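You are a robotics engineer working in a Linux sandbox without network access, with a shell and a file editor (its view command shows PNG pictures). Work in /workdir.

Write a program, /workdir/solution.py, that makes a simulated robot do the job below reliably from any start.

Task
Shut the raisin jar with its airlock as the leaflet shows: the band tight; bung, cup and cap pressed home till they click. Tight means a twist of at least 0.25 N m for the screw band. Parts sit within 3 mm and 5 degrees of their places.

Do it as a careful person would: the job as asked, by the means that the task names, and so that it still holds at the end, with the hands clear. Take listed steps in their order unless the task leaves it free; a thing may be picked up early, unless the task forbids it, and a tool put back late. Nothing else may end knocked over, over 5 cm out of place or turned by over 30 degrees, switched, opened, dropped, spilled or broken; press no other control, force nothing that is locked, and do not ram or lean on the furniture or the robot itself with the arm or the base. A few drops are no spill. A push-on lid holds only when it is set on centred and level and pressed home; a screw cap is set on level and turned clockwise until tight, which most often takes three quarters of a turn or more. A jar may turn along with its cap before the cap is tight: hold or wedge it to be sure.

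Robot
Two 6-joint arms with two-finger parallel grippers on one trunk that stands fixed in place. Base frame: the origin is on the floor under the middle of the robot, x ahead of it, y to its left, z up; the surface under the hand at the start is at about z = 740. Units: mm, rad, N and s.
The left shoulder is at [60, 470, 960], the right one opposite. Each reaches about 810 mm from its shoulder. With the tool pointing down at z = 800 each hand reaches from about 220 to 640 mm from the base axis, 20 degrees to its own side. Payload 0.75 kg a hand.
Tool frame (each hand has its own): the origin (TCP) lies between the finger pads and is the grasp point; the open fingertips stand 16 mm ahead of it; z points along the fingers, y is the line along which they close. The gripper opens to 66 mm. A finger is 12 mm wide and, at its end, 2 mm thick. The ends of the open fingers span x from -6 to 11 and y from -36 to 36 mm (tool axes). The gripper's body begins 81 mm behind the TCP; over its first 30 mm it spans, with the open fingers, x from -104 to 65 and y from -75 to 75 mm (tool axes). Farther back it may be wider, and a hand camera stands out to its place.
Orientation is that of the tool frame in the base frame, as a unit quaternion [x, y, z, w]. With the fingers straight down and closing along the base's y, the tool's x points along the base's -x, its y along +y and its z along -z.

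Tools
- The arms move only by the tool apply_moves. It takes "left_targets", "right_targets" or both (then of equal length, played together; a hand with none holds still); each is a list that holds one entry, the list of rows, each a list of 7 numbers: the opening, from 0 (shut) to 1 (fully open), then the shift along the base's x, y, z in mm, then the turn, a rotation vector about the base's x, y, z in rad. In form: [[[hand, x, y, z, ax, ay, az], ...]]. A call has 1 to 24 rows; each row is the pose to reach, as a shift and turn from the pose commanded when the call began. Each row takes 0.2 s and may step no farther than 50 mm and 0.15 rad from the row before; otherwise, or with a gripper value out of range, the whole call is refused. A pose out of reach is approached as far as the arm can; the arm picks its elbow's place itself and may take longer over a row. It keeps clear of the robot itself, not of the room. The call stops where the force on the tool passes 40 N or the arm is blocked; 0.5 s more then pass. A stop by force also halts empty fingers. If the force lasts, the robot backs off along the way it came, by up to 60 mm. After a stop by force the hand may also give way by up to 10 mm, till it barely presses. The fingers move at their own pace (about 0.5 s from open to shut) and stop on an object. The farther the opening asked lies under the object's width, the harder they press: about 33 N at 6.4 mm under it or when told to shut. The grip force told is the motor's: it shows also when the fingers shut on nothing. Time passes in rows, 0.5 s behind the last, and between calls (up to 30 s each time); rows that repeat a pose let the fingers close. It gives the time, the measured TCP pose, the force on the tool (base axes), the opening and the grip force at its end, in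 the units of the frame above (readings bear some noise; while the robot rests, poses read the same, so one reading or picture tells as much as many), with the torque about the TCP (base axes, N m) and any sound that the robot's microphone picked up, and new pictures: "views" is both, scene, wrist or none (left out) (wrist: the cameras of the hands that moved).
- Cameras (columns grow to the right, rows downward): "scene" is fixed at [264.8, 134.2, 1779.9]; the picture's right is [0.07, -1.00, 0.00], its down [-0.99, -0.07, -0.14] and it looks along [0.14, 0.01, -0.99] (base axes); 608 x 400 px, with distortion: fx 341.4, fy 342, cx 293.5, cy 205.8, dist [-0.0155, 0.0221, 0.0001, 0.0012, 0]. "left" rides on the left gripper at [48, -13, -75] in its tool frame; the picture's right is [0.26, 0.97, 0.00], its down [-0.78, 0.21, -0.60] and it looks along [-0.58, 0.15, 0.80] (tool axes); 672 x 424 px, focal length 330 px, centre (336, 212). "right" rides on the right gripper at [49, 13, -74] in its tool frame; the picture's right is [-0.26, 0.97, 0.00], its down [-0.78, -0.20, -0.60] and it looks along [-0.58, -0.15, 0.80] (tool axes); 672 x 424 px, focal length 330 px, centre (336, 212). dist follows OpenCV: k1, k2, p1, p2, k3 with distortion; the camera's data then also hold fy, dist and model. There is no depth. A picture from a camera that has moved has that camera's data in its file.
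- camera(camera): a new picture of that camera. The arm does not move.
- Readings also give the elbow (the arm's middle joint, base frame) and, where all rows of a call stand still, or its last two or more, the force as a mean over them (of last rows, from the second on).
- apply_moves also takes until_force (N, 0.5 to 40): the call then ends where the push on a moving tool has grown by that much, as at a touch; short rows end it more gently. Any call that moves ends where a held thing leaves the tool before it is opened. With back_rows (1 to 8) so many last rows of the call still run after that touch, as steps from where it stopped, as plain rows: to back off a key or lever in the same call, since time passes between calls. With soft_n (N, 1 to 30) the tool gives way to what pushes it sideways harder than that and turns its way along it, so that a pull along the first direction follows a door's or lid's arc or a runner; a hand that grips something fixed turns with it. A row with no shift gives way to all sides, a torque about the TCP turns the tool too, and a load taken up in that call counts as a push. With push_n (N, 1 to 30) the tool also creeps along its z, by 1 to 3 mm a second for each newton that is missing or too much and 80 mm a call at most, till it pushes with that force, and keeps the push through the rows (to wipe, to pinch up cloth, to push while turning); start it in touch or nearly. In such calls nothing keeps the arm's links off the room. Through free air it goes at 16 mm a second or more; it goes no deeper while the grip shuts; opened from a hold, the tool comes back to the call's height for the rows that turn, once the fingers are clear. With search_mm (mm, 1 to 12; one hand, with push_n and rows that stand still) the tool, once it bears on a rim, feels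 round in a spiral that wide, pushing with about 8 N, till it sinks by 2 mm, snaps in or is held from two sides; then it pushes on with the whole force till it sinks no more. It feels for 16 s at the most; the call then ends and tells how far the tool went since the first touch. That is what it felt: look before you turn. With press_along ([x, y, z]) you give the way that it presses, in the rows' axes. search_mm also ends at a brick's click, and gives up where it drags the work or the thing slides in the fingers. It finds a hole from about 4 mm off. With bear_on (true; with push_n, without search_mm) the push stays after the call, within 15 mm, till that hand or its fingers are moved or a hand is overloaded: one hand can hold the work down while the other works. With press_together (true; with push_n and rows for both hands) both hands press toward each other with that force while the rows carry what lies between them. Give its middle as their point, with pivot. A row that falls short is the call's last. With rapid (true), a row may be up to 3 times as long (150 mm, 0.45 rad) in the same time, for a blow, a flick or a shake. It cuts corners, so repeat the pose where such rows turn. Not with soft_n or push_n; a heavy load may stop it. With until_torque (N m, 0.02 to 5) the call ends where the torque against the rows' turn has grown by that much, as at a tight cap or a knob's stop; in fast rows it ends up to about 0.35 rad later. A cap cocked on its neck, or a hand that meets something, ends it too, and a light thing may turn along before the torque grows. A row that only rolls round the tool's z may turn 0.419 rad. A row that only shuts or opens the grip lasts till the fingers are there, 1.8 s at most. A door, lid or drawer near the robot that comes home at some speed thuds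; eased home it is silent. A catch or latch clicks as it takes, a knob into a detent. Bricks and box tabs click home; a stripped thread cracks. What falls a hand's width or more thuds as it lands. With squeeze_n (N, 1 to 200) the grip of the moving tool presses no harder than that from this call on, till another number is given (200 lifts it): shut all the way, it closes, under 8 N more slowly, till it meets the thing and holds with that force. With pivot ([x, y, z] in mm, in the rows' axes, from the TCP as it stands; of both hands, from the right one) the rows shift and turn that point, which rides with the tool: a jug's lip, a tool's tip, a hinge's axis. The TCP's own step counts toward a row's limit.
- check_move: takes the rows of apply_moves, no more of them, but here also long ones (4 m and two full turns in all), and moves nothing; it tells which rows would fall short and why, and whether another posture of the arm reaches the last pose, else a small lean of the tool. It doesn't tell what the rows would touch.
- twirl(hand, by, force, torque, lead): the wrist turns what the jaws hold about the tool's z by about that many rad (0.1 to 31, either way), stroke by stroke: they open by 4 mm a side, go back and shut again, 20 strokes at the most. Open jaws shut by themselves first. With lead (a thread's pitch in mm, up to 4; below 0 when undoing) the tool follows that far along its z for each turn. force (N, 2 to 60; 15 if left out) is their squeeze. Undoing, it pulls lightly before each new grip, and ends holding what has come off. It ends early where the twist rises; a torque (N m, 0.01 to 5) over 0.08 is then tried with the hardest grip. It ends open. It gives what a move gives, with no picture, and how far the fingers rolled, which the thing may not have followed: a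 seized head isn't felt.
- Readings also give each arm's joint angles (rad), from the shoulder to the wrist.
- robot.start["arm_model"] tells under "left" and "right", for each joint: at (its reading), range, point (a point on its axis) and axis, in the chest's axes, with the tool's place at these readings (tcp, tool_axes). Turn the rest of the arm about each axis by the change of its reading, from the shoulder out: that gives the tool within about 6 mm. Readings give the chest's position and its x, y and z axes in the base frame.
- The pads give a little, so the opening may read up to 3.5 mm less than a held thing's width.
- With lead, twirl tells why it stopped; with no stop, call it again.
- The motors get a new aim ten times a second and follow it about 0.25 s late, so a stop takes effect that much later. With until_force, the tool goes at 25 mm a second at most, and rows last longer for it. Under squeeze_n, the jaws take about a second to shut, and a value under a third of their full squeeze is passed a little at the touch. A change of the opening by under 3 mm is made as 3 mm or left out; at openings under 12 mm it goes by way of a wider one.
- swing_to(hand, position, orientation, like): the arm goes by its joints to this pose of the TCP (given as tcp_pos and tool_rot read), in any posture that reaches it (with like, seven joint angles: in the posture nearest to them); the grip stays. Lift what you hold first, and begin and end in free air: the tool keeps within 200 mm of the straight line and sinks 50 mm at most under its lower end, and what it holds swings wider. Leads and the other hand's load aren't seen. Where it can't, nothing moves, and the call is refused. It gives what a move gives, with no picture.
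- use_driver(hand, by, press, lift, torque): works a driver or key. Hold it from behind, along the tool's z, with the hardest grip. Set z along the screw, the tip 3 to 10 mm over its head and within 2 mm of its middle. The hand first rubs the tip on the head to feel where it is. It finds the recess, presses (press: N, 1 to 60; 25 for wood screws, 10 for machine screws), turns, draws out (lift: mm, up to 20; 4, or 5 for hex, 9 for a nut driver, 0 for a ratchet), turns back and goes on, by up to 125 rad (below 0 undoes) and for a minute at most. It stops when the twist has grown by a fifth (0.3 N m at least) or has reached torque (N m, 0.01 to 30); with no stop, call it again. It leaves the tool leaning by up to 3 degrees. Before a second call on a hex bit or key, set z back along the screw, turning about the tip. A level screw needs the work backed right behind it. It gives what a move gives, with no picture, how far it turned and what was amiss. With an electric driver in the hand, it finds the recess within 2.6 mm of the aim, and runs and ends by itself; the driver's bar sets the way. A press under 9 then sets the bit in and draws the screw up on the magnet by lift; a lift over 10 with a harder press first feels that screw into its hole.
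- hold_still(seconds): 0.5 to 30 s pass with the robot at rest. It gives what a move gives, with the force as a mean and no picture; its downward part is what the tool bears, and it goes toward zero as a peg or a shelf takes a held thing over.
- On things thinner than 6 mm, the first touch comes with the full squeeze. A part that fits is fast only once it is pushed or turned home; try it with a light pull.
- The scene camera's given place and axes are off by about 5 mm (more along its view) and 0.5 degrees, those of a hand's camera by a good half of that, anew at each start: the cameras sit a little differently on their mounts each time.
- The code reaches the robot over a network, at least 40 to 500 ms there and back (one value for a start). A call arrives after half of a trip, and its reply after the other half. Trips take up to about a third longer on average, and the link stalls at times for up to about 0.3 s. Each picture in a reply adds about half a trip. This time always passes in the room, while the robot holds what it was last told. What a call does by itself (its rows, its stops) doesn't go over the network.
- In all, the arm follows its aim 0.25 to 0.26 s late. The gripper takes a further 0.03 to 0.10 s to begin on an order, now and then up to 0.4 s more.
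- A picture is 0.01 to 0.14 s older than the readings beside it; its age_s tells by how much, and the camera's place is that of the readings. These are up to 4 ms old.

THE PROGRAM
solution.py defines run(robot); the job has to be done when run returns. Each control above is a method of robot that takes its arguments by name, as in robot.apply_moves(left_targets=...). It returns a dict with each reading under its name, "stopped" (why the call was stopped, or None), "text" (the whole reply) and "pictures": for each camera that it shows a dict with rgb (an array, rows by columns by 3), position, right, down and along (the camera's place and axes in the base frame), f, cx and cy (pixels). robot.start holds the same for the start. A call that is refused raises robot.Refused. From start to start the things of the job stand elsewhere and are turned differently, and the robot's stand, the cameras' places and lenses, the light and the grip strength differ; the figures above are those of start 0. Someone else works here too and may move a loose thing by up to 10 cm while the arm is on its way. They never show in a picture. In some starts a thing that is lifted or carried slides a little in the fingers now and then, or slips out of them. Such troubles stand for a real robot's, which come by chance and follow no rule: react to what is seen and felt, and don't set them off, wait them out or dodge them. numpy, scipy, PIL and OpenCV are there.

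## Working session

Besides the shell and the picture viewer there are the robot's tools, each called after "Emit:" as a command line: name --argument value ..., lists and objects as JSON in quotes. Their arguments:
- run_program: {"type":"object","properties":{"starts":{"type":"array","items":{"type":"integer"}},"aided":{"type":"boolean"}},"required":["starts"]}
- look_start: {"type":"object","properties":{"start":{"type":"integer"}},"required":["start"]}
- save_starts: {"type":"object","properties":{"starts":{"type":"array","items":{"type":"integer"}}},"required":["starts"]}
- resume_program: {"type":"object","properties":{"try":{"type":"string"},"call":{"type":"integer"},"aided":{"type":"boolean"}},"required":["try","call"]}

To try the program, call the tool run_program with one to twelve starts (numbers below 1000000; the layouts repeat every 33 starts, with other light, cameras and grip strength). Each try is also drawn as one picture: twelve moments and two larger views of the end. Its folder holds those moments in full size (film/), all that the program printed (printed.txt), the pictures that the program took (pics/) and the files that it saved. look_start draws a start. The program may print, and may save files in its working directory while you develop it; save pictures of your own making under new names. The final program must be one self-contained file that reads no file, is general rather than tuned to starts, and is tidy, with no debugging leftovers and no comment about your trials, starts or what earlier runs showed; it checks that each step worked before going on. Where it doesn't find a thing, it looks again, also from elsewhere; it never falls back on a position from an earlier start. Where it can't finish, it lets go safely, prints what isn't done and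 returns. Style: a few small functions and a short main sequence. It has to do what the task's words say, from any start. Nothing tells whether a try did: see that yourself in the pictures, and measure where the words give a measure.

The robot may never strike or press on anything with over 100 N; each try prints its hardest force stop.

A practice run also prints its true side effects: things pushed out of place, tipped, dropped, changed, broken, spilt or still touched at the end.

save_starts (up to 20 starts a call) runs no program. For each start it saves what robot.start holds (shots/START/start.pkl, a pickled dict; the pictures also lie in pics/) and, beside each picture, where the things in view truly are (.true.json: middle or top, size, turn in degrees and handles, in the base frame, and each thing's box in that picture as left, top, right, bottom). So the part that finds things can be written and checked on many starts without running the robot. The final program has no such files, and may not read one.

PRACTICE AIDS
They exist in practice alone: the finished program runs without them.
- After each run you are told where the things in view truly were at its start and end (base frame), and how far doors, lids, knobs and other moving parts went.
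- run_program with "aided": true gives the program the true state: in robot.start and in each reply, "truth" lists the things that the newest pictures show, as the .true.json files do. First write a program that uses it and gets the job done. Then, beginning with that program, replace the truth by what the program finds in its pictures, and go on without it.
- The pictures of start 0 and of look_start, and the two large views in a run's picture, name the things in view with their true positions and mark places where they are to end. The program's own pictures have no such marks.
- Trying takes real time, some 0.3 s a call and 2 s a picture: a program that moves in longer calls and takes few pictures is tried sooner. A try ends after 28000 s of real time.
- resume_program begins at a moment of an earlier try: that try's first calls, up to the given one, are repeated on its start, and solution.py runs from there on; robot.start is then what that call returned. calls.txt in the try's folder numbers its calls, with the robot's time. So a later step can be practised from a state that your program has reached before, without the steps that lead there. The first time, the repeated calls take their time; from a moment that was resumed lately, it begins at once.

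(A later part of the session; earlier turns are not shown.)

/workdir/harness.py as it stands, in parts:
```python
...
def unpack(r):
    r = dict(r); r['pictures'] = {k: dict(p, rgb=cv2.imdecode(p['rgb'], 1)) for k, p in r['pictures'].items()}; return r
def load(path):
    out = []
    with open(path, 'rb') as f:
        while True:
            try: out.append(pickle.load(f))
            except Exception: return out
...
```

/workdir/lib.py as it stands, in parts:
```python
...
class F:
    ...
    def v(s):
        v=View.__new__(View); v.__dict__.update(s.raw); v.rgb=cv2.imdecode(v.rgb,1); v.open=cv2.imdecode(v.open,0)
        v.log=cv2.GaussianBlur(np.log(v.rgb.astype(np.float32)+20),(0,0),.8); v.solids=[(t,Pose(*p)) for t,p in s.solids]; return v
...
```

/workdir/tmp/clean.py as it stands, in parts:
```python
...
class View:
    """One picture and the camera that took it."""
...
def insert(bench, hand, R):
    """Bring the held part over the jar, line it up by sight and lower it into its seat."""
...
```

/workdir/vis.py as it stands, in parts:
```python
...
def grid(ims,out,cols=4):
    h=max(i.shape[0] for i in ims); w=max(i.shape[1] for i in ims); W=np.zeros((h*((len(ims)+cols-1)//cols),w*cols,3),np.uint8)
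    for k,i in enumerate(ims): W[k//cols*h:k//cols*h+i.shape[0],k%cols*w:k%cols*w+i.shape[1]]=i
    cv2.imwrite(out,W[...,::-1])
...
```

```bash
cd /workdir && cat src/j_steps.py; cat harness.py; cat lg.sh sm.py tp.py
```

```text
def blocked(bench, site):
    """The parts that could not be taken in their turn if the jar stood at this site."""
    return {name for i, name in enumerate(ENTER) if name not in bench.mounted and not any(grasps(bench.supposing(list(ENTER)[:i], jar=site), name))}


def jar_site(bench):
    """Where the jar should stand, for a hand to work on it from straight above and get at every part: (place, grasp, parts in the way)."""
    jar, parts = bench.things['jar'].pos, set(bench.loose()) - {'jar'}
    places = np.vstack([jar, table_grid((260, 620), (-320, 320), 20)])
    cost, in_way, near = .012 * np.linalg.norm(places - jar, axis=1) + 3., {}, np.min([distance(s, places) for s in SHOULDER], 0)
    cost += 100 * ((bench.room(places, PARTS) < 55) | (near > 530)) + .015 * abs(near - 480)
    for name in parts:
        at, radius = centre(name, bench.things[name]), PARTS[name].radius
        in_way[name] = (from_line(at, jar, places) < radius + 52) | (np.linalg.norm(places - at, axis=1) < radius + 66)
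        lean = np.min([np.maximum(distance(s, places) - 540, distance(s, at) - 585) for s in SHOULDER], 0)
        cost += in_way[name] * (100 if name == 'block' else 2.5) + (name != 'block') * np.clip(lean / 100, 0, 2) ** 2 / 2
        in_way[name][0] = False
    cost[0] = 0 if near[0] < 555 else 100
    holds, fixed, best = list(kinds(grasps(bench, 'jar'))), {n for n in parts - {'block'} if not any(grasps(bench, n))}, (100,)
    for i in np.argsort(cost)[:40]:
        if cost[i] >= best[0]:
            break
        grasp = hold_for(bench, 'jar', places[i], holds)
        lane = {name for name in parts if in_way[name][i]}
        if (grasp or i == 0) and not lane & fixed:
            stuck = blocked(bench, places[i]) - lane
            best = min(best, (cost[i] + 2.5 * len(stuck) + 15 * len(stuck & fixed), i, grasp, sorted(lane | stuck - fixed)))
    if len(best) == 1:
        raise Setback('the jar cannot be brought into reach')
    return places[best[1]], best[2] if best[1] else None, best[3]


def bring_jar(bench):
    """Move the jar and the parts round it, as far as need be."""
    site, grasp, in_way = jar_site(bench)
    if in_way:
        set_aside(bench, in_way[0], site)
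    elif grasp:
        slide(bench, 'jar', grasp, site)
    else:
        bench.site = site


def see_held(hand, view, slack):
    """The held part's pose. It can slide and turn between the fingers, by about `slack` mm."""
    name, held = hand.held
    pose = fit(view, Shape(PARTS[name].tubes), hand.world(held), (slack, .7, slack), (.025, .02 + .01 * slack, .025), hand.rot)
    if pose.quality < .8 * held.quality and slack < 4:
        return see_held(hand, view, 4)
    hand.held, view.solids = (name, hand.local(pose)), [(PARTS[name].tubes, pose)]
    return pose


def beside(bench, hand, R):
    """Hold the part beside the jar's mouth, in line with its axis, and see where the jar stands."""
    name, top = hand.held[0], top_of(bench.mounted)
    jar = hand.expect(bench.things['jar'].pos, top)
    for clear, slack, off, lean in ((28, 4, (15, 15, 6), .04), (14, 1, 4, .025), (14, 1, 4, .025)):
        held = hand.held[1]
        R = between(R @ held.axis, jar.axis) @ R
        targets = [jar.pos + (top + clear) * jar.axis + R[:, 1] * (aside * hand.mirror + held.pos[1]) * (name != 'cup') for aside in (52, -52)]
        target = max(targets, key=lambda target: min(.42, ik(hand.side, target - R @ held.pos, R)[2]))
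        if slack > 1:
            carry(bench, hand, R, target)
        else:
            hand.settle(target - R @ held.pos, R, 2, 1)
        view = hand.look()
        pose, jar = see_held(hand, view, slack), fit(view, jar_shape(bench.mounted), jar, off, lean)
        if jar.quality < .22:
            raise Setback('the jar is not where it was')
        hand.learn(jar)
        if np.linalg.norm(np.cross(pose.axis, jar.axis)) < .022:
            break
    return jar, R


def see_both(bench, hand, jar):
    """The held part and the jar under it, from one picture."""
    view = hand.look()
    return see_held(hand, view, 1), fit(view, jar_shape(bench.mounted), jar, (3, 3, 2), .012)


ENTER = dict(weight=92, seal=112, disc=115, band=112, bung=127, cup=132, bell=189, cap=200)
PLAY = dict(weight=8, seal=10, disc=10, band=9, bung=5, cup=6, bell=8, cap=4)


def insert(bench, hand, R):
    """Bring the held part over the jar, line it up by sight and lower it into its seat."""
    name, above = hand.held[0], top_of(bench.mounted) + 8
    for each in bench.hands:
        each.clicked = False
    jar, R = beside(bench, hand, R)
    for attempt in range(12):
        aside = rz(2.4 * attempt)[:, 0] * .55 * max(0, attempt - 1) ** .5
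        for _ in range(4):
            R = between(R @ hand.held[1].axis, jar.axis) @ R
            hand.settle(jar.pos + above * jar.axis + aside - R @ hand.held[1].pos, R, .7, 3)
            pose, jar = see_both(bench, hand, jar)
            error = jar.pos + ENTER[name] * jar.axis + aside - pose.pos
            if np.linalg.norm(np.cross(error, jar.axis)) < 1:
                break
        hand.advance(error - jar.axis * (name != 'bell') * 3, 5)
        pose, jar = see_both(bench, hand, jar)
        if hand.clicked or (pose.pos - jar.pos) @ jar.axis - ENTER[name] < PLAY[name]:
            return
        hand.shift(hand.up * 25, step=10)
    raise Setback(f'the {name} does not go in')


def press(hand, forces):
    """Push straight down, harder each time, till something snaps in."""
    (p, R), start, before = hand.aim, hand.pos, hand.clicked
    for force in forces:
        here = p + hand.up * ((hand.pos - start) @ hand.up)
        hand.follow([hand.pressing(here, R, -force * hand.up)], step=2.5)
        if hand.clicked and not before:
            break
    hand.follow([(p + hand.up * ((hand.pos - start) @ hand.up + 7), R)], step=5)


def way_to_jar(bench, name):
    """A grasp by which a part can be taken and stood upright on the jar, and the tool's turn there; or None."""
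    seat, posts = bench.things['jar'].pos + UP * (ENTER[name] + 15 * (name == 'weight')), bench.posts('jar')
    for grasp in kinds(grasps(bench, name)):
        if grasp.grip is not BY_STEM and (grasp.held.axis[0] > 0 if name == 'cup' else grasp.held.axis[2] < -.84):
            upright, far = between(grasp.rot @ grasp.held.axis, UP) @ grasp.rot, seat + 12 * rz(bearing(grasp.hand.side, seat))[:, 0]
            R = best_spin(grasp.hand, grasp.held, upright, far, grasp.grip.release, posts + [*(far - seat)[:2], 0, 0], 50)
            if R is not None:
                return grasp, R


def mount(bench, name):
    """Take a part from the table and put it in its place on the jar."""
    way = way_to_jar(bench, name)
    if not way:
        return set_aside(bench, name, bench.things['jar'].pos)
    hand = way[0].hand
    pick(bench, name, way[0])
    insert(bench, hand, way[1])
    if name == 'band':
        press(hand, (10,))
    let_go(hand)
    bench.mounted.append(name)


def look_down(bench, name, roll=0.):
    """See the jar's topmost part from straight above: the hand, the part's pose, and the tool's turn."""
    hand, part, top = bench.screwer, PARTS[name], top_of(bench.mounted)
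    jar = hand.expect(bench.things['jar'].pos, top)
    R = between(UP, jar.axis) @ tool_rot(bearing(hand.side, jar.pos)) @ rz(roll)
    over, R = raised(hand.side, jar.pos + (top + 46) * jar.axis, R, 0)
    if np.linalg.norm(hand.pos - over) > 60:
        travel(hand, over, R, bench.posts())
    hand.follow(sweep(hand.side, hand.aim, (over + UP * 15, R)))
    hand.settle(over, R, 3, 1)
    view = hand.look()
    if name in ('weight', 'cup', 'bell'):
        jar, ways = fit(view, jar_shape(bench.mounted), jar, (15, 15, 7), .04), [(2, .02), (5, .06)]
    else:
        ways = [((15, 15, 7), .06), ((12, 12, 5), .16)]
    for way in ways:
        pose = fit(view, Shape(part.tubes), Pose(jar.pos + part.seat * jar.axis, jar.axis), *way)
        if pose.quality > .3:
            break
    if pose.quality < .2:
        bench.doubt(name)
        raise Setback(f'the {name} is not to be seen on the jar')
    return pose, R


def see_seated(bench, name):
    """Make sure that a part which only has to lie in its place does so."""
    bench.screwer.jaws(JAWS)
    look_down(bench, name)
    return True


def true_up(bench, name):
    """Centre the seal or the disc by shutting the fingers round it and the jar's neck, which is as wide, from two sides."""
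    hand = bench.screwer
    hand.jaws(JAWS)
    for attempt in range(4):
        pose, R = look_down(bench, name)
        if attempt and np.linalg.norm(np.cross(pose.axis, hand.up)) < .045:
            return True
        reach_for(bench, hand, name, Grip(110 - PARTS[name].seat, point=(0, 0, 14)), pose, R, 26 * hand.up)
        for roll in (0, 1.57):
            hand.follow([(hand.aim[0], R @ rz(roll))])
            hand.jaws(0, squeeze_n=12)
            hand.jaws(JAWS)
        hand.shift(hand.up * 45, step=12)
    raise Setback(f'the {name} does not lie level')


def stroke(hand):
    """Turn the gripped band clockwise, pressing the jar on the table: how far it went, and whether it is tight."""
    (p, R), start = hand.aim, hand.pos
    p1, R1 = hand.pressing(p, R, -21 * hand.up)
    hand.follow([(p1, R1)], step=3)
    for turned in np.arange(1, 10) * .6:
        reply = hand.follow([(p1 - hand.up * .6 * turned, R1 @ rz(turned))])
        sunk, twist = (start - hand.pos) @ hand.up, -hand.rot[:, 2] @ reply[hand.side + '_torque']
        if twist > .42 or sunk > 10:
            break
    hand.follow([(p + hand.up * (7 - sunk), R @ rz(turned - .03))], step=5)
    return turned, twist > .42 and sunk < 13


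def screw(bench, name):
    """Turn the band till it is tight, and still is when gripped anew."""
    hand = bench.screwer
    hand.jaws(JAWS)
    for attempt in range(14):
        band, R = look_down(bench, name, -2.7 + .1 * (attempt % 3))
        hand.learn(Pose(band.pos - 109 * band.axis, band.axis))
        reach_for(bench, hand, name, GRIPS[name]._replace(height=12), band, between(-R[:, 2], hand.up) @ R, 24 * hand.up)
        shut_on(hand, name, GRIPS[name])
        turned, tight = stroke(hand)
        hand.jaws(JAWS)
        hand.shift(hand.up * 55, step=12)
        if tight and turned < 1:
            return True
    raise Setback('the band does not get tight')


def press_home(bench, name):
    """Press the topmost part down with the fingertips till it clicks."""
    hand, top = bench.screwer, PARTS[name].tubes[-1][3]
    hand.jaws(dict(bung=14, cup=16, cap=18)[name], squeeze_n=200)
    pose, R = look_down(bench, name)
    reach_for(bench, hand, name, Grip(top + 4, point=(2.6, 0, 16)), pose, R, 6 * hand.up)
    lower(hand, 14)
    press(hand, (8, 13, 18) if bench.clicked else (8, 13, 18, 22, 26, 29, 32))
    hand.shift(hand.up * 40, step=12)
    if not bench.clicked:
        raise Setback(f'the {name} does not click')
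    return True


def look_around(bench, name):
    """Look for a thing with the hands' cameras, from two places each."""
    for hand in bench.hands:
        for x, heading in ((300, .5), (470, 1.4)):
            travel(hand, np.array([x, -230. * hand.mirror, 1010]), tool_rot(heading * hand.mirror), bench.posts())
            hand.jaws(JAWS)
            bench.notice(hand.look(), name, bench.things[name].quality)
        bench.park()


def found(bench, name):
    if bench.things[name].quality < .25 or len(bench.misses[name]) > 1:
        look_around(bench, name)
    return bench.things[name].quality > .17


def clear_away(bench):
    """Put back what a setback has left in a hand, and take the hands out of the way."""
    for hand in bench.hands:
        if hand.held and not holds(hand, hand.grasp.grip):
            name, held = hand.held
            hand.held, bench.things[name] = None, Pose(centre(name, hand.world(held)))
            if name != 'jar' and np.linalg.norm(bench.things[name].pos - bench.things['jar'].pos) < 35:
                bench.mounted.append(name)
        elif hand.held and hand.held[0] in ('jar', 'block'):
            lower(hand, 50)
            let_go(hand)
        elif hand.held:
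            put_down(bench, hand, hand.grasp.rot, bench.things[hand.held[0]].pos)
        if not hand.opening:
            hand.jaws(hand.width + 10)
    bench.park()
    return True


def get_ready(bench):
    for hand in bench.hands:
        for roll in (0, .4, -.4):
            hand.swing(hand.rest[0], hand.rest[1] @ rz(roll))
            if hand.calibrate():
                break
    return True


FINISH = dict(weight=see_seated, seal=true_up, disc=true_up, band=screw, bung=press_home, cup=press_home, bell=see_seated, cap=press_home)


def work_on(bench, name):
    """Look at the table and do the next thing that this part needs. True when it is on the jar and fast."""
    clear_away(bench)
    bench.survey()
    if not found(bench, 'jar'):
        raise Setback('the jar is not to be found')
    if name in bench.mounted:
        return FINISH[name](bench, name)
    if 'band' not in bench.mounted and (bench.site is None or np.linalg.norm(bench.site - bench.things['jar'].pos) > 30):
        bring_jar(bench)
    elif found(bench, name):
        mount(bench, name)
    else:
        bench.mounted.append(name)
        raise Setback(f'the {name} is not on the table')


def persist(step, bench, *names):
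    """Repeat a step till it is done, or has gone wrong too often."""
    setbacks = 0
    for _ in range(24):
        try:
            if step(bench, *names):
                return True
        except (Setback, bench.robot.Refused) as why:
            print(why)
            setbacks += 1
            if setbacks > 7:
                break
    return False


def run(robot):
    bench, undone = Bench(robot), list(FINISH)
    persist(get_ready, bench)
    while undone and persist(work_on, bench, undone[0]):
        undone.pop(0)
    persist(clear_away, bench)
    if undone:
        print('Not done:', ', '.join(undone))
"""dev only: records every call, replays a record, logs the solution's functions"""
import pickle, os, sys, time, traceback, numpy as np, cv2
from vis import NAME
np.set_printoptions(precision=1, suppress=True, linewidth=220)
class Done(BaseException): pass
def pack(r):
    r = dict(r); r['pictures'] = {k: dict(p, rgb=cv2.imencode('.png', p['rgb'], [cv2.IMWRITE_PNG_COMPRESSION, 1])[1]) for k, p in (r.get('pictures') or {}).items()}; return r
def unpack(r):
    r = dict(r); r['pictures'] = {k: dict(p, rgb=cv2.imdecode(p['rgb'], 1)) for k, p in r['pictures'].items()}; return r
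def load(path):
    out = []
    with open(path, 'rb') as f:
        while True:
            try: out.append(pickle.load(f))
            except Exception: return out
class Proxy:
    def __init__(s, robot, tape=None, upto=0, strict=True):
        s.robot, s.n, s.tape, s.upto, s.T, s.strict = robot, 0, tape, upto, {}, strict
        s.Refused = robot.Refused if robot else type('Refused', (Exception,), {})
        s.start = unpack(tape[0][2]) if tape else robot.start
        s.resumed = robot and not tape and 'left' not in (s.start.get('pictures') or {})
        if s.resumed:
            pics = {k: robot.camera(camera=k) for k in ('left', 'right', 'scene')}; s.start = robot.hold_still(seconds=.5)
            s.start['pictures'] = {k: r['pictures'][k] for k, r in pics.items()}; s.start['truth'] = [t for r in pics.values() for t in r.get('truth') or []]
        s.fits = open('fits.pkl' if robot else '/workdir/tmp/fits.pkl', 'wb')
        s.rec = open('tape.pkl', 'wb') if robot else None; s.out = open('out.txt', 'w') if robot else open('/workdir/tmp/out.txt', 'w'); s.keep('start', {}, s.start)
    def keep(s, name, k, r):
        if s.rec: pickle.dump((name, k, pack(r)), s.rec); s.rec.flush()
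        for t in r.get('truth') or []: s.T[t['name']] = t
    def say(s, *a): print(f'[{s.n}]', *a, file=s.out, flush=True)
    def tr(s, n):
        t = s.T.get(NAME[n]); return f"<{n} {t['centre'][0]:.0f},{t['centre'][1]:.0f} z{t['foot_top_z'][0]:.0f}-{t['foot_top_z'][1]:.0f} yaw{t['yaw']:.0f} tilt{t['tilt']}>" if t else ''
    def __getattr__(s, name):
        def call(**k):
            s.n += 1
            if s.tape and s.n <= s.upto:
                if s.n >= len(s.tape): raise Done
                n0, k0, r = s.tape[s.n]; r = unpack(r)
                if n0 != name or k0.keys() != k.keys(): s.say('DIVERGED', n0, name); raise Done
                for key in k:
                    if 'targets' in key and (np.shape(k0[key]) != np.shape(k[key]) or abs(np.array(k0[key]) - k[key]).max() > .3): s.say('differs')
            elif s.robot is None: raise Done
            else: r = getattr(s.robot, name)(**k)
            s.keep(name, k, r); return r
        return call
def watch(G, P):
    say = P.say; G['VIEWS'] = []
    def wrap(owner, name, after=None, before=None):
        f = owner[name] if isinstance(owner, dict) else getattr(owner, name)
        def g(*a, **k):
            if before: before(*a, **k)
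            r = f(*a, **k)
            if after: after(r, *a, **k)
            return r
        owner.__setitem__(name, g) if isinstance(owner, dict) else setattr(owner, name, g)
    def named(shape):
        for n, p in G['PARTS'].items():
            if p.tubes and list(shape.tubes) == list(p.tubes): return n
        return 'jar'
    def fitted(r, view, shape, guess, reach, *a, **k):
        n = named(shape); top = 118 * (n == 'jar'); at = lambda p: p.pos + top * p.axis
        say(f'  fit {n} r{np.max(reach)}', at(r), 'd', at(r) - at(guess), 'ax', np.degrees(r.axis[:2]) if r.axis[2] > .9 else r.axis.round(2).tolist(), f'q{r.quality:.2f}', P.tr(n))
        new = G.get('LAST') is not view; G['LAST'] = view; png = lambda im: cv2.imencode('.png', im, [cv2.IMWRITE_PNG_COMPRESSION, 1])[1]
        pickle.dump(dict(call=P.n, name=n, who=sys._getframe(2).f_code.co_name, shape=tuple(shape), guess=tuple(guess), args=(reach, *a), pose=tuple(r), solids=[(t, tuple(p)) for t, p in view.solids], truth=P.T.get(NAME[n]),
                         view=new and dict(rgb=png(view.rgb), open=png(view.open), eye=view.eye, axes=view.axes, f=view.f, mid=view.mid)), P.fits); P.fits.flush()
    def played(r, arm, poses, **how):
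        extra = {k: v for k, v in r.items() if not k.startswith(('left', 'right', 'chest')) and k not in ('time_s', 'text', 'stopped', 'truth', 'pictures', 'stops so far')}
        who = sys._getframe(2).f_code.co_name; who2 = sys._getframe(3).f_code.co_name
        if how or r['stopped'] or extra or who2 in ('press', 'screw', 'stroke'):
            say(f"  {who}/{who2} t{r['time_s']}", arm.pos, 'aim', arm.aim[0], 'F', arm.force, 'T', r[arm.side + '_torque'], f"w{arm.width} q5 {r[arm.side + '_joint angles'][-1]:.2f}", how or '', (r['stopped'] or '')[:90], extra or '')
    def settled(r, arm, p, R, *a, **k): say(f"  settle t{r['time_s']} err", arm.pos - p, f"{np.degrees(np.linalg.norm(G['rotvec'](arm.rot @ R.T))):.1f}deg")
    def surveyed(r, b, *a):
        say('survey', ' '.join(f"{n}:{p.quality:.2f}" + (f"({np.linalg.norm(G['centre'](n, p)[:2] - P.T[NAME[n]]['centre'][:2]):.0f})" if NAME[n] in P.T else '') for n, p in b.things.items() if n not in b.mounted), *[P.tr(n) for n in ['jar'] + b.mounted[-2:]])
    wrap(G, 'fit', fitted); wrap(G['Arm'], 'play', played); wrap(G['Arm'], 'settle', settled); wrap(G['Bench'], 'survey', surveyed)
    wrap(G['Hand'], 'calibrate', lambda r, h: say('calibrate', h.side, r, h.askew))
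    wrap(G, 'pick', None, lambda b, n, g: say('PICK', n, g.grip.height, g.hand.side, 'q', np.round(G['ik'](g.hand.side, G['grip_at'](g.hand, g.grip, b.things[n], g.rot), g.rot), 2).tolist(), f'tilt {np.degrees(np.arccos(-g.rot[2, 2])):.0f} yz {np.degrees(g.rot[2, 1]):.0f} skew {np.degrees(g.rot[:, 1] @ b.things[n].axis):.0f}'))
    wrap(G, 'jar_site', lambda r, b: say('site', b.things['jar'].pos, '->', r[0], r[1] and r[1].hand.side, r[2]))
    def both(r, b, h, j):
        pose, jar = r; n = h.held[0]; d = G['between'](jar.axis, G['UP']) @ (pose.pos + (G['PARTS'][n].tubes[-1][3] / 2) * pose.axis - jar.pos); t, tj = P.T.get(NAME[n]), P.T.get(NAME['jar'])
        e = np.array(t['centre']) - tj['centre'] + [0, 0, 59] if t and tj else d * np.nan
        say(f'  BOTH {n} rel', d, 'true', e, 'err', G['rz'](-G['bearing'](h.side, h.pos)) @ (d - e), f"tilt {np.degrees(np.linalg.norm(np.cross(pose.axis, jar.axis))):.1f}/{t and t['tilt']} q {pose.quality:.2f} {jar.quality:.2f} z {h.pos[2]:.1f}")
    wrap(G, 'see_both', both)
    wrap(G, 'pick', lambda r, b, n, g: say('  held', g.hand.held[1].pos, np.degrees(g.hand.held[1].axis), g.hand.width))
    for f in ('insert', 'beside', 'screw', 'set_aside', 'press', 'let_go', 'stroke', 'true_up', 'press_home', 'see_seated', 'look_around'):
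        if f in G: wrap(G, f, lambda r, *a, f=f, **k: f in ('press', 'screw', 'stroke') and say(f, '->', a[0].clicked if f == 'press' else r), lambda *a, f=f, **k: say(f.upper(), *[x for x in a if isinstance(x, str)]))
    def preload(r, b, robot):
        jar = np.array(P.T[NAME['jar']]['centre']); on = [n for n in ('weight', 'seal', 'disc', 'band', 'bung', 'cup', 'bell', 'cap') if NAME[n] not in P.T or P.T[NAME[n]]['centre'][2] > 825]
        b.mounted = on; b.things['jar'] = G['Pose'](np.r_[jar[:2], 740])
        for n in on[:len(on) - int(os.path.exists('/workdir/tmp/back') and open('/workdir/tmp/back').read())]: del G['FINISH'][n]
        say('PRELOAD', on)
    if P.resumed or 'left_joint angles' in P.start and P.start['time_s'] > 20: wrap(G['Bench'], '__init__', preload)
    def looked(r, b, n, *a): say(f'  DOWN {n} tilt {np.degrees(np.linalg.norm(np.cross(r[0].axis, b.screwer.up))):.1f} q{r[0].quality:.2f} z{r[0].pos[2] - b.screwer.floor:.1f}', P.tr(n), P.tr('jar'))
    if 'look_down' in G: wrap(G, 'look_down', looked)
    wrap(G['Hand'], 'look', lambda r, h, *a, **k: sys._getframe(2).f_code.co_name == 'true_up' and say('  SHUT', P.tr(sys._getframe(2).f_locals['name']), P.tr('jar')))
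    G['FINISH'].update({n: G[f.__name__] for n, f in G['FINISH'].items()})
    init = G['Setback'].__init__
    G['Setback'].__init__ = lambda s, why: (say('SETBACK', why), Exception.__init__(s, why))[1]
def drive(G, main, robot, resume=None):
    P = Proxy(robot, load(f'/workdir/runs/{resume[0]}/tape.pkl'), resume[1]) if resume else Proxy(robot)
    watch(G, P)
    try: main(P)
    except Done: pass
    except Exception: P.say(traceback.format_exc()); print(traceback.format_exc()[-600:])
    P.say('END', *[P.tr(n) for n in NAME]); return P
#!/bin/bash
# lg.sh RUN [from-pattern] [egrep] : compact log
sed 's/{.until_force.: [0-9]*}//; s/stopped in row \([0-9]*\) ([a-z]* hand): \(.\{0,30\}\).*;/STOP\1 \2;/; s/stopped in row \([0-9]*\) ([a-z]* hand): \(.\{0,25\}\)[^{]*/STOP\1 \2/; s/  */ /g' /workdir/runs/$1/out.txt | awk "/${2:-.}/{f=1} f" | grep -E "${3:-PICK|BOTH|SETBACK|press -|stroke -|DOWN|SHUT|Trace|Error|END|site|SET_}" | cut -c1-${W:-170}
"""sm.py RUNPREFIX : one line per try"""
import sys,glob,re
SEAT=dict(weight=832,seal=852,disc=855,band=846,bung=867,cup=871,bell=913,cap=938)
for f in sum((sorted(glob.glob(f'runs/{a}*/out.txt')) for a in sys.argv[1:]),[]):
    L=open(f).read().splitlines(); end=L[-1]; P={m[0]:tuple(map(float,m[1:])) for m in re.findall(r'<(\w+) (-?\d+),(-?\d+) z(-?\d+)-(-?\d+) yaw-?\d+ tilt(\d+)>',end)}
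    bad=[f"{n}({P[n][2]:.0f},t{P[n][4]:.0f})" if n in P else n for n,z in SEAT.items() if n not in P or abs(P[n][2]-z)>1.5 or P[n][4]>4]
    t=[m for l in L for m in re.findall(r' t(\d+)\.\d',l)]
    print(f[5:-8],'OK' if not bad else 'BAD '+' '.join(bad[:3]),f"t{t[-1] if t else ''}",'snaps',sum('snap' in l for l in L),'strokes',sum('stroke ->' in l for l in L),'|',' ; '.join(re.sub(r'\] SETBACK (the |stopped in row \d+ )?',' ',l)[1:48] for l in L if 'SETBACK' in l or 'Error' in l)[:330])
import sys,harness,numpy as np
run=sys.argv[1]; a,b=map(int,sys.argv[2:4]); T=harness.load(f'runs/{run}/tape.pkl')
for i in range(a,min(b+1,len(T))):
    n,k,r=T[i]; s=k.get('hand') or ('left' if 'left_targets' in k else 'right' if 'right_targets' in k else k.get('camera'))
    if s not in('left','right') or 'time_s' not in r: print(i,n,s); continue
    rows=k.get(s+'_targets'); print(i,n,s,'t',r['time_s'],r[s+'_tcp_pos'],'F',r[s+'_force'],'w',r[s+'_gripper_width'],'q',r[s+'_joint angles'],rows and (len(rows[0]),np.round(rows[0][-1],2).tolist()),{x:y for x,y in k.items() if 'targets' not in x and x not in('hand','camera','position','orientation','like')},r.get('stopped') or '',r.get('heard') or '')
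```

```bash
cd /workdir && ls runs | tail -15; python sm.py 025; cat replay.py; cat lib.py; cat pic.py
```

```text
024_start3
024_start5
024_start6
025_start34
025_start35
025_start37
025_start40
025_start41
025_start42
025_start44
025_start45
025_start46
025_start47
025_start48
025_start64
025_start34 BAD cup(736,t91) bell(740,t0) cap(740,t0) t944 snaps 1 strokes 4 | 9 jar is not where it seemed to be ; 340 fingers met something by the cup
025_start35 OK t883 snaps 3 strokes 5 | 347 fingers met something by the cup
025_start37 BAD disc(740,t0) band(843,t0) bung(854,t6) t1271 snaps 0 strokes 14 | 192 fingers met something by the band ; 444 band is no longer there ; 493 fingers met something by the band ; 622 bung does not click ; 648 (left hand): the force on the tool passed i ; 670 (left hand): the force on the tool passed i ; 695 bung does not click ; 719 bung does not click ; 742 bung does not click ; 765 (left hand):
025_start40 BAD band(852,t0) bung(740,t0) cup(740,t90) t781 snaps 0 strokes 0 | 86 fingers missed the seal ; 108 fingers missed the seal ; 130 fingers missed the seal ; 334 band is not to be seen on the jar ; 344 band is not to be seen on the jar ; 352 band is not where it seemed to be ; 360 jar is not where it seemed to be ; 369 jar is not where it seemed to be ; 394 jar is not where it seemed to be ; 419 
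025_start41 BAD cup(737,t90) bell(740,t0) cap(740,t0) t1130 snaps 1 strokes 6 | 58 weight is no longer there ; 248 seal does not go in ; 541 fingers met something by the cup ; 554 fingers met something by the cup ; 567 fingers met something by the cup ; 581 fingers met something by the cup ; 596 fingers met something by the cup ; 610 fingers met something by the cup ; 623 fingers met something by the cup ; 
025_start42 BAD cup(735,t90) bell(740,t0) cap(740,t0) t1116 snaps 1 strokes 5 | 
025_start44 BAD band(852,t0) bung(740,t0) cup(740,t90) t997 snaps 0 strokes 0 | 381 band is not to be seen on the jar ; 407 band is not to be seen on the jar ; 431 jar is not where it seemed to be ; 454 jar is not where it seemed to be ; 477 jar is not where it seemed to be ; 500 jar is not where it seemed to be ; 560 jar is not where it seemed to be ; 583 jar is not where it seemed to be
025_start45 BAD cup(737,t90) bell(740,t0) cap(740,t0) t1095 snaps 1 strokes 4 | 
025_start46 OK t1351 snaps 3 strokes 7 | 316 fingers missed the band ; 426 fingers met something by the cup ; 445 fingers met something by the cup ; 469 fingers met something by the cup
025_start47 BAD weight(728,t138) seal(740,t0) disc(740,t0) t374 snaps 0 strokes 0 | 41 (right hand): the held thing left the tool ; 50 weight is not where it seemed to be ; 59 weight is not where it seemed to be ; 84 weight is not where it seemed to be ; 109 weight is not where it seemed to be ; 134 weight is not where it seemed to be ; 159 weight is not where it seemed to be ; 184 weight is not where it seemed
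025_start48 OK t1603 snaps 3 strokes 4 | 29 jar is not where it seemed to be ; 42 fingers met something by the cup ; 57 fingers met something by the cup ; 76 fingers met something by the cup ; 93 fingers met something by the cup ; 102 cup lies another way ; 278 seal does not go in ; 673 cup lies another way ; 688 fingers met something by the cup ; 701 fingers met somet
025_start64 BAD cup(740,t90) bell(740,t0) cap(740,t0) t987 snaps 1 strokes 6 | 18 (left hand): the held thing left the tool ; 434 fingers met something by the cup ; 447 fingers met something by the cup ; 462 fingers met something by the cup ; 476 fingers met something by the cup ; 489 fingers met something by the cup ; 509 fingers met something by the cup ; 522 fingers met something by the cup ; 537 finger
"""replay.py RUN:a,b,c ... [cols size] : draws the recorded fits into tmp/s.png"""
import sys
from lib import *
rest=[a for a in sys.argv[1:] if ':' not in a]; cols=int(rest[0]) if rest else 3; size=int(rest[1]) if len(rest)>1 else 130; ims=[]
if os.path.exists('tmp/s.png'): os.remove('tmp/s.png')
for a in sys.argv[1:]:
    if ':' in a:
        run,calls=a.split(':'); A=fits(run)
        for c in map(int,calls.split(',')):
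            fs=[f for f in A if f.call==c]; fs=[max((f for f in fs if f.name==n),key=lambda f:f.pose.quality) for n in dict.fromkeys(f.name for f in fs)]
            im=crop(fs[0].v(),[outline(f.v(),f.shape,f.pose)[0] for f in fs],size,2,'',1); im=cv2.resize(im,(400,400),interpolation=cv2.INTER_AREA)
            cv2.putText(im,f"{run[-7:]} {c} "+' '.join(f'{f.name}:{f.pose.quality:.2f}' for f in fs),(3,14),0,.45,(255,255,0)); ims.append(im)
grid(ims,'tmp/s.png',cols); print('ok')
import pickle,os,harness,numpy as np,cv2
from vis import grid
exec(open('/workdir/tmp/clean.py').read())
np.set_printoptions(precision=1,suppress=True,linewidth=200)
class F:
    """one recorded fit"""
    def __init__(s,d,raw,run):
        s.__dict__.update(d); s.raw=raw; s.run=run; s.pose=Pose(*s.pose); s.guess=Pose(*s.guess); s.shape=Shape(*s.shape)
    def v(s):
        v=View.__new__(View); v.__dict__.update(s.raw); v.rgb=cv2.imdecode(v.rgb,1); v.open=cv2.imdecode(v.open,0)
        v.log=cv2.GaussianBlur(np.log(v.rgb.astype(np.float32)+20),(0,0),.8); v.solids=[(t,Pose(*p)) for t,p in s.solids]; return v
def fits(run):
    out=[]; path=f'runs/{run}/fits.pkl'
    for d in harness.load(path if os.path.exists(path) else f'tmp/{run}.fits'):
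        if d['view']: raw=d['view']
        out.append(F(d,raw,run))
    return out
def draw(v,Ps,sc=2):
    im=cv2.resize(v.rgb,None,fx=sc,fy=sc,interpolation=cv2.INTER_CUBIC)
    for k,Pt in enumerate(Ps):
        for q in (v.project(Pt)+.5)*sc-.5: cv2.circle(im,tuple(np.int32(q*16)),18,[(255,0,255),(0,255,255),(0,255,0)][k%3],-1,cv2.LINE_AA,4)
    return im
def crop(v,Ps,size=110,sc=3,label='',aspect=.7):
    im=draw(v,Ps,sc); c=np.clip(v.project(np.vstack(Ps)).mean(0),0,[671,423])*sc; c=c.astype(int); s=int(size*sc); w=int(s*aspect)
    im=cv2.copyMakeBorder(im,s,s,s,s,0)[c[1]:c[1]+2*s,c[0]+s-w:c[0]+s+w][::-1,::-1].copy(); cv2.putText(im,label,(3,14),0,.5,(255,255,0)); return im
"""pic.py RUN:call,call ... [cols scale] -> tmp/s.png"""
import sys,harness,cv2,numpy as np
from vis import grid
ims=[]; rest=[a for a in sys.argv[1:] if ':' not in a]; cols=int(rest[0]) if rest else 2; sc=float(rest[1]) if len(rest)>1 else .8
for a in sys.argv[1:]:
    if ':' in a:
        run,c=a.split(':'); T=harness.load(f'runs/{run}/tape.pkl')
        for i in map(int,c.split(',')):
            while not T[i][2]['pictures']: i+=1
            k,p=next(iter(harness.unpack(T[i][2])['pictures'].items())); im=cv2.resize(p['rgb'] if k=='scene' else p['rgb'][::-1,::-1],(int(672*sc),int(424*sc)),interpolation=cv2.INTER_AREA); cv2.putText(im,f'{run} {i}',(3,14),0,.5,(255,255,0)); ims.append(im)
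grid(ims,'tmp/s.png',cols); print('ok')
```

```bash
cd /workdir && for r in 025_start40 025_start44; do echo == $r; W=200 bash lg.sh $r "PICK band" "fit|SETBACK|PICK|survey|SCREW|DOWN|stroke -|press" | head -40; done
```

```text
== 025_start40
[241] PICK band 10 right q [0.73, 1.23, 0.67, 0.0, 1.24, -0.06] tilt 0 yz 0 skew 0
[246] fit band r15 [498.2 -82.6 744.3] d [10.2 7.4 4.3] ax [ 1.3 -2.1] q0.37 <band 500,-85 z740-761 yaw61 tilt0>
[248] fit band r4 [498. -81.4 742.9] d [-0.2 1.2 -1.3] ax [ 1.2 -2.3] q0.32 <band 500,-85 z740-761 yaw61 tilt0>
[250] fit band r1.5 [498.7 -83. 742.8] d [ 0.6 -1.6 -0.2] ax [ 0.9 -2.7] q0.32 <band 500,-85 z740-761 yaw61 tilt0>
[261] survey jar:0.75(11) band:0.90(12) bung:0.64(11) cup:0.65(10) bell:0.66(11) cap:0.64(12) block:0.64(9) <jar 448,169 z740-858 yaw118 tilt0> <seal 448,169 z852-861 yaw-102 tilt0> <disc 448,169 z855
[261] PICK band 10 right q [0.67, 1.04, 1.05, 0.0, 1.05, -0.11] tilt 0 yz 0 skew 0
[265] fit band r15 [ 481.2 -137.2 743. ] d [11.5 6.2 -0.5] ax [ 0.6 -3.1] q0.42 <band 481,-140 z740-761 yaw61 tilt0>
[267] fit band r4 [ 480.2 -136.5 742.7] d [-1. 0.7 -0.3] ax [ 0.7 -3.1] q0.37 <band 481,-140 z740-761 yaw61 tilt0>
[269] fit band r1.5 [ 480.4 -138.1 742.9] d [ 0.2 -1.6 0.2] ax [ 0.5 -3. ] q0.33 <band 481,-140 z740-761 yaw61 tilt0>
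[281] survey jar:0.75(11) band:0.69(12) bung:0.57(11) cup:0.65(10) bell:0.66(11) cap:0.64(12) block:0.63(9) <jar 448,169 z740-858 yaw118 tilt0> <seal 448,169 z852-861 yaw-102 tilt0> <disc 448,169 z855
[281] PICK band 10 left q [-1.01, 1.38, 0.49, 0.35, 0.8, -0.67] tilt 32 yz 0 skew 0
[286] fit band r15 [487.7 -64.3 733.6] d [18.1 19.1 -1.2] ax [ 2.1 -2.4] q0.53 <band 481,-80 z740-761 yaw61 tilt0>
[289] fit band r4 [487.2 -67.2 735. ] d [-0.5 -2.9 1.4] ax [ 2.4 -2.2] q0.46 <band 481,-80 z740-761 yaw61 tilt0>
[292] fit band r4 [486.8 -67.2 734.7] d [-0.4 -0. -0.3] ax [ 2.5 -2.2] q0.46 <band 481,-80 z740-761 yaw61 tilt0>
[294] fit band r1.5 [487.8 -67.4 735.1] d [ 1. -0.2 0.4] ax [ 2.4 -2.1] q0.47 <band 481,-80 z740-761 yaw61 tilt0>
[299] fit band r4.0 [403. 128.7 903.4] d [ 0.4 -0.2 0.3] ax [ 1.9 -1.2] q0.54 <band 400,119 z908-930 yaw46 tilt1>
[299] fit jar r15 [448.9 180. 852.2] d [12.7 11.5 0.3] ax [ 2.1 -1.5] q0.45 <jar 448,169 z740-858 yaw118 tilt0>
[301] fit band r1.0 [450. 180. 877.7] d [-0. 0.1 -0. ] ax [ 2.2 -1.6] q0.48 <band 449,173 z882-904 yaw47 tilt1>
[301] fit jar r3 [448.8 176. 853.2] d [-0.1 -4. 1. ] ax [ 2.3 -1.4] q0.28 <jar 448,169 z740-858 yaw118 tilt0>
[303] fit band r1.0 [449.3 175.2 878.7] d [-0.1 -0. 0. ] ax [ 2.2 -1.2] q0.49 <band 448,168 z883-905 yaw47 tilt1>
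[303] fit jar r3 [449. 175.9 853.1] d [ 0.2 -0.1 -0. ] ax [ 2.5 -1.2] q0.30 <jar 448,169 z740-858 yaw118 tilt0>
[305] fit band r1.0 [449.1 175.9 848.1] d [-0.1 0.2 0.1] ax [ 2.6 -1.4] q0.45 <band 447,169 z852-874 yaw47 tilt0>
[305] fit jar r3 [450.2 174.9 853.6] d [ 1.1 -1.1 0.4] ax [ 2.2 -1.2] q0.36 <jar 448,169 z740-859 yaw118 tilt0>
[306] follow/press t500.2 [444.9 182. 872.1] aim [436.7 187.6 856.7] F [-1. 1.1 17.1] T [-0.28, -0.02, 0.07] w60.8 q5 -0.39 
[307] follow/press t501.9 [443.7 182.4 872.1] aim [446. 181.8 880.9] F [ 0.6 -1.7 -0.3] T [-0.18, -0.14, -0.05] w60.8 q5 -0.39 
[307] press -> False
[312] survey jar:0.20(284) bung:0.63(11) cup:0.64(9) bell:0.65(11) cap:0.62(12) block:0.64(9) <jar 448,169 z740-858 yaw118 tilt0> <disc 447,170 z855-876 yaw55 tilt0> <band 448,169 z852-873 yaw47 tilt0
[328] SCREW band
[334] fit band r15 [751.1 189.6 841.1] d [ 24.4 -14.7 0.3] ax [ 2.7 -0.6] q0.09 <band 448,169 z852-873 yaw47 tilt0>
[334] fit band r12 [741.8 184.1 842.9] d [ 15.2 -20.2 2.2] ax [ 0.4 -0.6] q0.09 <band 448,169 z852-873 yaw47 tilt0>
[334] SETBACK the band is not to be seen on the jar
[338] survey jar:0.33(284) bung:0.63(11) cup:0.64(9) bell:0.66(11) cap:0.62(12) block:0.64(9) <jar 448,169 z740-858 yaw118 tilt0> <disc 447,170 z855-876 yaw55 tilt0> <band 448,169 z852-873 yaw47 tilt0
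[338] SCREW band
[344] fit band r15 [753.7 164.3 838.5] d [24. 13.9 -2.2] ax [ 3.4 -0.8] q0.12 <band 448,169 z852-873 yaw47 tilt0>
[344] fit band r12 [752.7 159.9 841.1] d [23.1 9.5 0.4] ax [ 0.6 -6.1] q0.14 <band 448,169 z852-873 yaw47 tilt0>
[344] SETBACK the band is not to be seen on the jar
[348] survey jar:0.33(284) band:0.05(52) bung:0.62(11) cup:0.64(9) bell:0.65(11) cap:0.62(12) block:0.64(9) <jar 448,169 z740-858 yaw118 tilt0> <seal 447,170 z852-861 yaw-102 tilt0> <disc 447,170 z855
[348] PICK band 10 left q [-0.51, 0.94, 1.27, -0.14, 1.01, 2.19] tilt 8 yz 0 skew 0
[352] fit band r15 [454.3 191.4 737.2] d [ -5.8 -28. 3. ] ax [ 2.5 -1.2] q0.16 <band 448,169 z852-873 yaw47 tilt0>
[352] SETBACK the band is not where it seemed to be
== 025_start44
[311] PICK band 10 right q [0.7, 0.94, 1.29, 0.04, 0.63, -0.12] tilt 16 yz 0 skew 0
[315] fit band r15 [ 470.7 -112.8 740.9] d [-2.3 4.2 0.9] ax [-0.7 0. ] q0.47 <band 469,-118 z740-761 yaw35 tilt0>
[318] fit band r4 [ 470.2 -112.9 740.6] d [-0.5 -0.1 -0.3] ax [-0.6 0.1] q0.38 <band 469,-118 z740-761 yaw35 tilt0>
[320] fit band r4 [ 470.2 -112.6 740.5] d [ 0. 0.3 -0.1] ax [-0.6 0.1] q0.36 <band 469,-118 z740-761 yaw35 tilt0>
[322] fit band r1.5 [ 469.6 -112.9 740.4] d [-0.6 -0.3 -0.1] ax [-0.7 0. ] q0.35 <band 469,-118 z740-761 yaw35 tilt0>
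[327] fit band r4.0 [302.4 88.6 898.5] d [ 0.6 -0. 0.1] ax [-0.7 -0.1] q0.38 <band 304,82 z896-918 yaw51 tilt1>
[327] fit jar r15 [341.7 68.3 859.8] d [-5.5 5.3 1. ] ax [-1.2 -1.5] q0.39 <jar 340,61 z740-858 yaw-78 tilt0>
[329] fit band r1.0 [297.1 92.3 895.2] d [ 0. -0.2 0.1] ax [-1.6 -1.5] q0.41 <band 298,86 z892-915 yaw51 tilt1>
[329] fit jar r4 [340.9 68.5 860.9] d [-0.8 0.2 1.1] ax [-1.1 -1.8] q0.39 <jar 340,61 z740-858 yaw-78 tilt0>
[332] fit band r1.0 [340.8 68. 888.8] d [ 0. -0. 0.] ax [-1.4 -1.9] q0.43 <band 341,61 z886-908 yaw51 tilt1>
[332] fit jar r3 [341.4 67.9 859.8] d [ 0.5 -0.7 -1.1] ax [-1. -1.7] q0.42 <jar 340,61 z740-858 yaw-78 tilt0>
[335] fit band r1.0 [341.4 66.2 885.5] d [-0. -0. 0.] ax [-1.1 -1.7] q0.45 <band 342,60 z883-905 yaw51 tilt1>
[335] fit jar r3 [341.3 67.8 859.4] d [-0.1 -0.1 -0.4] ax [-0.9 -1.6] q0.43 <jar 340,61 z740-858 yaw-78 tilt0>
[338] fit band r1.0 [341.1 67.2 865. ] d [-0.1 -0.2 -0.1] ax [0.4 0.2] q0.35 <band 342,61 z862-885 yaw50 tilt2>
[338] fit band r4.0 [341. 67. 865.1] d [-0.2 -0.4 -0. ] ax [0.4 0.8] q0.44 <band 342,61 z862-885 yaw50 tilt2>
[338] fit jar r3 [341.4 68.1 859.8] d [0.1 0.3 0.4] ax [-0.8 -1.7] q0.34 <jar 340,61 z740-858 yaw-78 tilt0>
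[344] fit band r1.0 [341.1 67.8 886.2] d [-0. 0. -0.] ax [-0.7 -1.9] q0.46 <band 342,61 z883-906 yaw51 tilt1>
[344] fit jar r3 [341.2 67.2 859. ] d [-0.3 -0.8 -0.8] ax [-0.8 -1.7] q0.44 <jar 340,61 z740-858 yaw-78 tilt0>
[348] fit band r1.0 [341.9 67. 886.8] d [-0. 0. -0.] ax [-0.8 -1.8] q0.45 <band 342,60 z884-906 yaw50 tilt1>
[348] fit jar r3 [341.5 67.8 859.6] d [0.4 0.6 0.6] ax [-0.8 -1.8] q0.43 <jar 340,61 z740-858 yaw-78 tilt0>
[351] fit band r1.0 [338.5 66.4 854.9] d [-0.1 -0.2 0.1] ax [-0.3 -0.7] q0.41 <band 340,60 z852-874 yaw50 tilt0>
[351] fit jar r3 [339.8 66.9 860.1] d [-1.7 -0.9 0.5] ax [-0.7 -2.1] q0.35 <jar 339,60 z740-858 yaw-76 tilt0>
[352] follow/press t531.5 [334.6 62.1 875.9] aim [331.5 54.7 853.3] F [-2.3 -4. 8.5] T [0.14, -0.38, 0.1] w59.9 q5 0.05 
[353] follow/press t533.5 [333.1 59.4 875.8] aim [335.2 62.2 883.2] F [-2.2 -2.7 -4.2] T [-0.14, -0.14, -0.05] w59.9 q5 0.05 
[353] press -> False
[359] survey jar:0.23(1) bung:0.51(7) cup:0.69(14) bell:0.65(12) cap:0.92(3) block:0.61(6) <jar 337,57 z740-858 yaw-76 tilt0> <disc 338,56 z855-876 yaw-135 tilt0> <band 337,57 z852-873 yaw50 tilt0>
[375] SCREW band
[381] fit band r15 [705. 198.6 844.9] d [ 3.1 11.1 -0.5] ax [-1.7 2.9] q0.06 <band 337,57 z852-873 yaw50 tilt0>
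[381] fit band r12 [706.7 203.2 846.5] d [ 4.9 15.7 1.1] ax [-1.9 1.7] q0.06 <band 337,57 z852-873 yaw50 tilt0>
[381] SETBACK the band is not to be seen on the jar
[385] survey jar:0.22(459) bung:0.45(7) cup:0.69(14) bell:0.66(12) cap:0.92(3) block:0.61(6) <jar 337,57 z740-858 yaw-76 tilt0> <disc 338,56 z855-876 yaw-135 tilt0> <band 337,57 z852-873 yaw50 tilt0>
[401] SCREW band
[407] fit band r15 [771.3 240.7 852.4] d [18.3 17.1 7. ] ax [-2.3 2.5] q0.14 <band 337,57 z852-873 yaw50 tilt0>
[407] fit band r12 [767.7 221.7 844.8] d [14.8 -1.9 -0.6] ax [-1.9 3.5] q0.11 <band 337,57 z852-873 yaw50 tilt0>
[407] SETBACK the band is not to be seen on the jar
[411] survey jar:0.23(459) band:0.06(29) bung:0.46(7) cup:0.70(14) bell:0.64(12) cap:0.91(3) block:0.61(6) <jar 337,57 z740-858 yaw-76 tilt0> <seal 337,57 z852-861 yaw141 tilt0> <disc 338,56 z855-876 
[427] PICK jar 111 left q [-0.37, 1.26, 0.48, 0.13, 0.62, -0.18] tilt 45 yz 0 skew 0
[431] fit jar r15 [765.2 244.7 859.6] d [13.8 24.8 2.8] ax [-1. 1.6] q0.13 <jar 337,57 z740-858 yaw-76 tilt0>
[431] SETBACK the jar is not where it seemed to be
[434] survey jar:0.22(459) band:0.09(29) bung:0.45(7) cup:0.69(14) bell:0.65(12) cap:0.92(1) block:0.62(6) <jar 337,57 z740-858 yaw-76 tilt0> <seal 337,57 z852-861 yaw141 tilt0> <disc 338,56 z855-876 
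```

```bash
cd /workdir && cat > tmp/v1.py <<'E'
import sys; sys.path.insert(0,'/workdir')
from lib import *
ims=[]
for run,i in (('025_start40',312),('025_start44',359),('025_start35',None),('025_start46',None)):
    T=harness.load(f'runs/{run}/tape.pkl')
    if i is None:
        L=open(f'runs/{run}/out.txt').read().splitlines(); i=int([l for l in L if 'SCREW' in l][0].split(']')[0][1:])
    r=harness.unpack(T[i][2]); v=View(r['pictures']['scene']); ims.append(v.rgb)
grid(ims,'tmp/s.png',2)
E
python tmp/v1.py; python sv.py 025 | cut -c1-220 | head -30; cat sv.py
```

```text
025_start34 0:0.48(2) 1:0.86(5) 2:0.83(8) 3:0.91(6) 4:0.86(1) 5:0.85(4) | absent weight:0.04 seal:0.00 disc:0.33 band:0.30 bung:0.04
025_start35 0:0.55(9) 1:0.93(6) 2:0.89(4) 3:0.94(6) 4:0.87(3) 5:0.71(5) 6:0.53(5) 7:0.52(5) 8:0.43(5) | absent weight:0.02 seal:0.01 disc:0.23 band:0.23 bung:0.07 cup:0.12 bell:0.04 cap:0.07
025_start37 0:0.34(12) 1:0.53(12) 2:0.53(9) 3:0.79(16) 2:0.66(10) 3:0.78(13) 4:0.52(12) | absent weight:0.03 seal:0.00 disc:0.09 band:0.33 bung:0.06
025_start40 0:0.44(12) 1:0.64(11) 2:0.81(11) 3:0.75(11) 4:0.20(284) | absent weight:0.04 seal:0.07 disc:0.37 band:0.05
025_start41 0:0.38(3) 1:0.49(1) 2:0.48(1) 3:0.86(1) 4:0.53(1) 5:0.41(3) | absent weight:0.01 seal:0.00 disc:0.17 band:0.12 bung:0.03
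025_start42 0:0.51(3) 1:0.72(9) 2:0.74(7) 3:0.82(6) 4:0.63(2) 5:0.50(6) | absent weight:0.02 seal:0.01 disc:0.38 band:0.31 bung:0.04
025_start44 0:0.44(13) 1:0.29(11) 2:0.55(6) 3:0.70(4) 4:0.23(1) | absent weight:0.02 seal:0.12 disc:0.17 band:0.09
025_start45 0:0.48(15) 1:0.86(9) 2:0.77(9) 3:0.88(9) 4:0.77(13) 5:0.59(9) | absent weight:0.01 seal:0.01 disc:0.45 band:0.32 bung:0.04
025_start46 0:0.42(7) 1:0.84(9) 2:0.73(11) 3:0.84(11) 4:0.81(9) 5:0.84(8) 6:0.60(8) 7:0.55(9) 8:0.41(10) | absent weight:0.01 seal:0.01 disc:0.48 band:0.38 bung:0.04 cup:0.11 bell:0.04 cap:0.05
025_start47 0:0.51(4) | absent
025_start48 0:0.57(11) 1:0.85(10) 2:0.63(10) 3:0.89(10) 4:0.81(8) 5:0.73(8) 6:0.53(8) 7:0.51(8) 8:0.38(8) | absent weight:0.04 seal:0.01 disc:0.18 band:0.20 bung:0.02 cup:0.16 bell:0.03 cap:0.04
025_start64 0:0.46(11) 1:0.84(10) 2:0.88(11) 3:0.87(11) 4:0.90(11) 5:0.81(13) | absent weight:0.02 seal:0.00 disc:0.37 band:0.37 bung:0.14
"""survey scores on recorded scene pictures"""
import sys,glob
from lib import *
from vis import NAME
for f in sum((sorted(glob.glob(f'runs/{a}*/tape.pkl')) for a in sys.argv[1:]),[]):
    T=harness.load(f); out=[]; last=None; lost={}; b=Bench.__new__(Bench); b.things={}; b.free=None; b.misses={n:[] for n in PARTS}
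    for i,(n,k,r) in enumerate(T):
        if k.get('camera')=='scene':
            t={x['name']:x for x in r['truth']}; on=[n for n in ENTER if NAME[n] not in t or t[NAME[n]]['centre'][2]>825]
            if on==last: continue
            last=on; b.mounted=on; b.robot=type('R',(),{'camera':lambda s,camera:harness.unpack(r)})(); b.survey()
            out.append(f"{len(on)}:{b.things['jar'].quality:.2f}({np.linalg.norm(b.things['jar'].pos[:2]-t[NAME['jar']]['centre'][:2]):.0f})")
            if on:
                b.mounted=on[:-1]; keep=dict(b.things); b.things[on[-1]]=b.things['jar']; b.survey(); lost[on[-1]]=f"{b.things[on[-1]].quality:.2f}"; b.things=keep
    print(f[5:-9],*out,'| absent',*[f'{a}:{b}' for a,b in lost.items()],flush=True)
```

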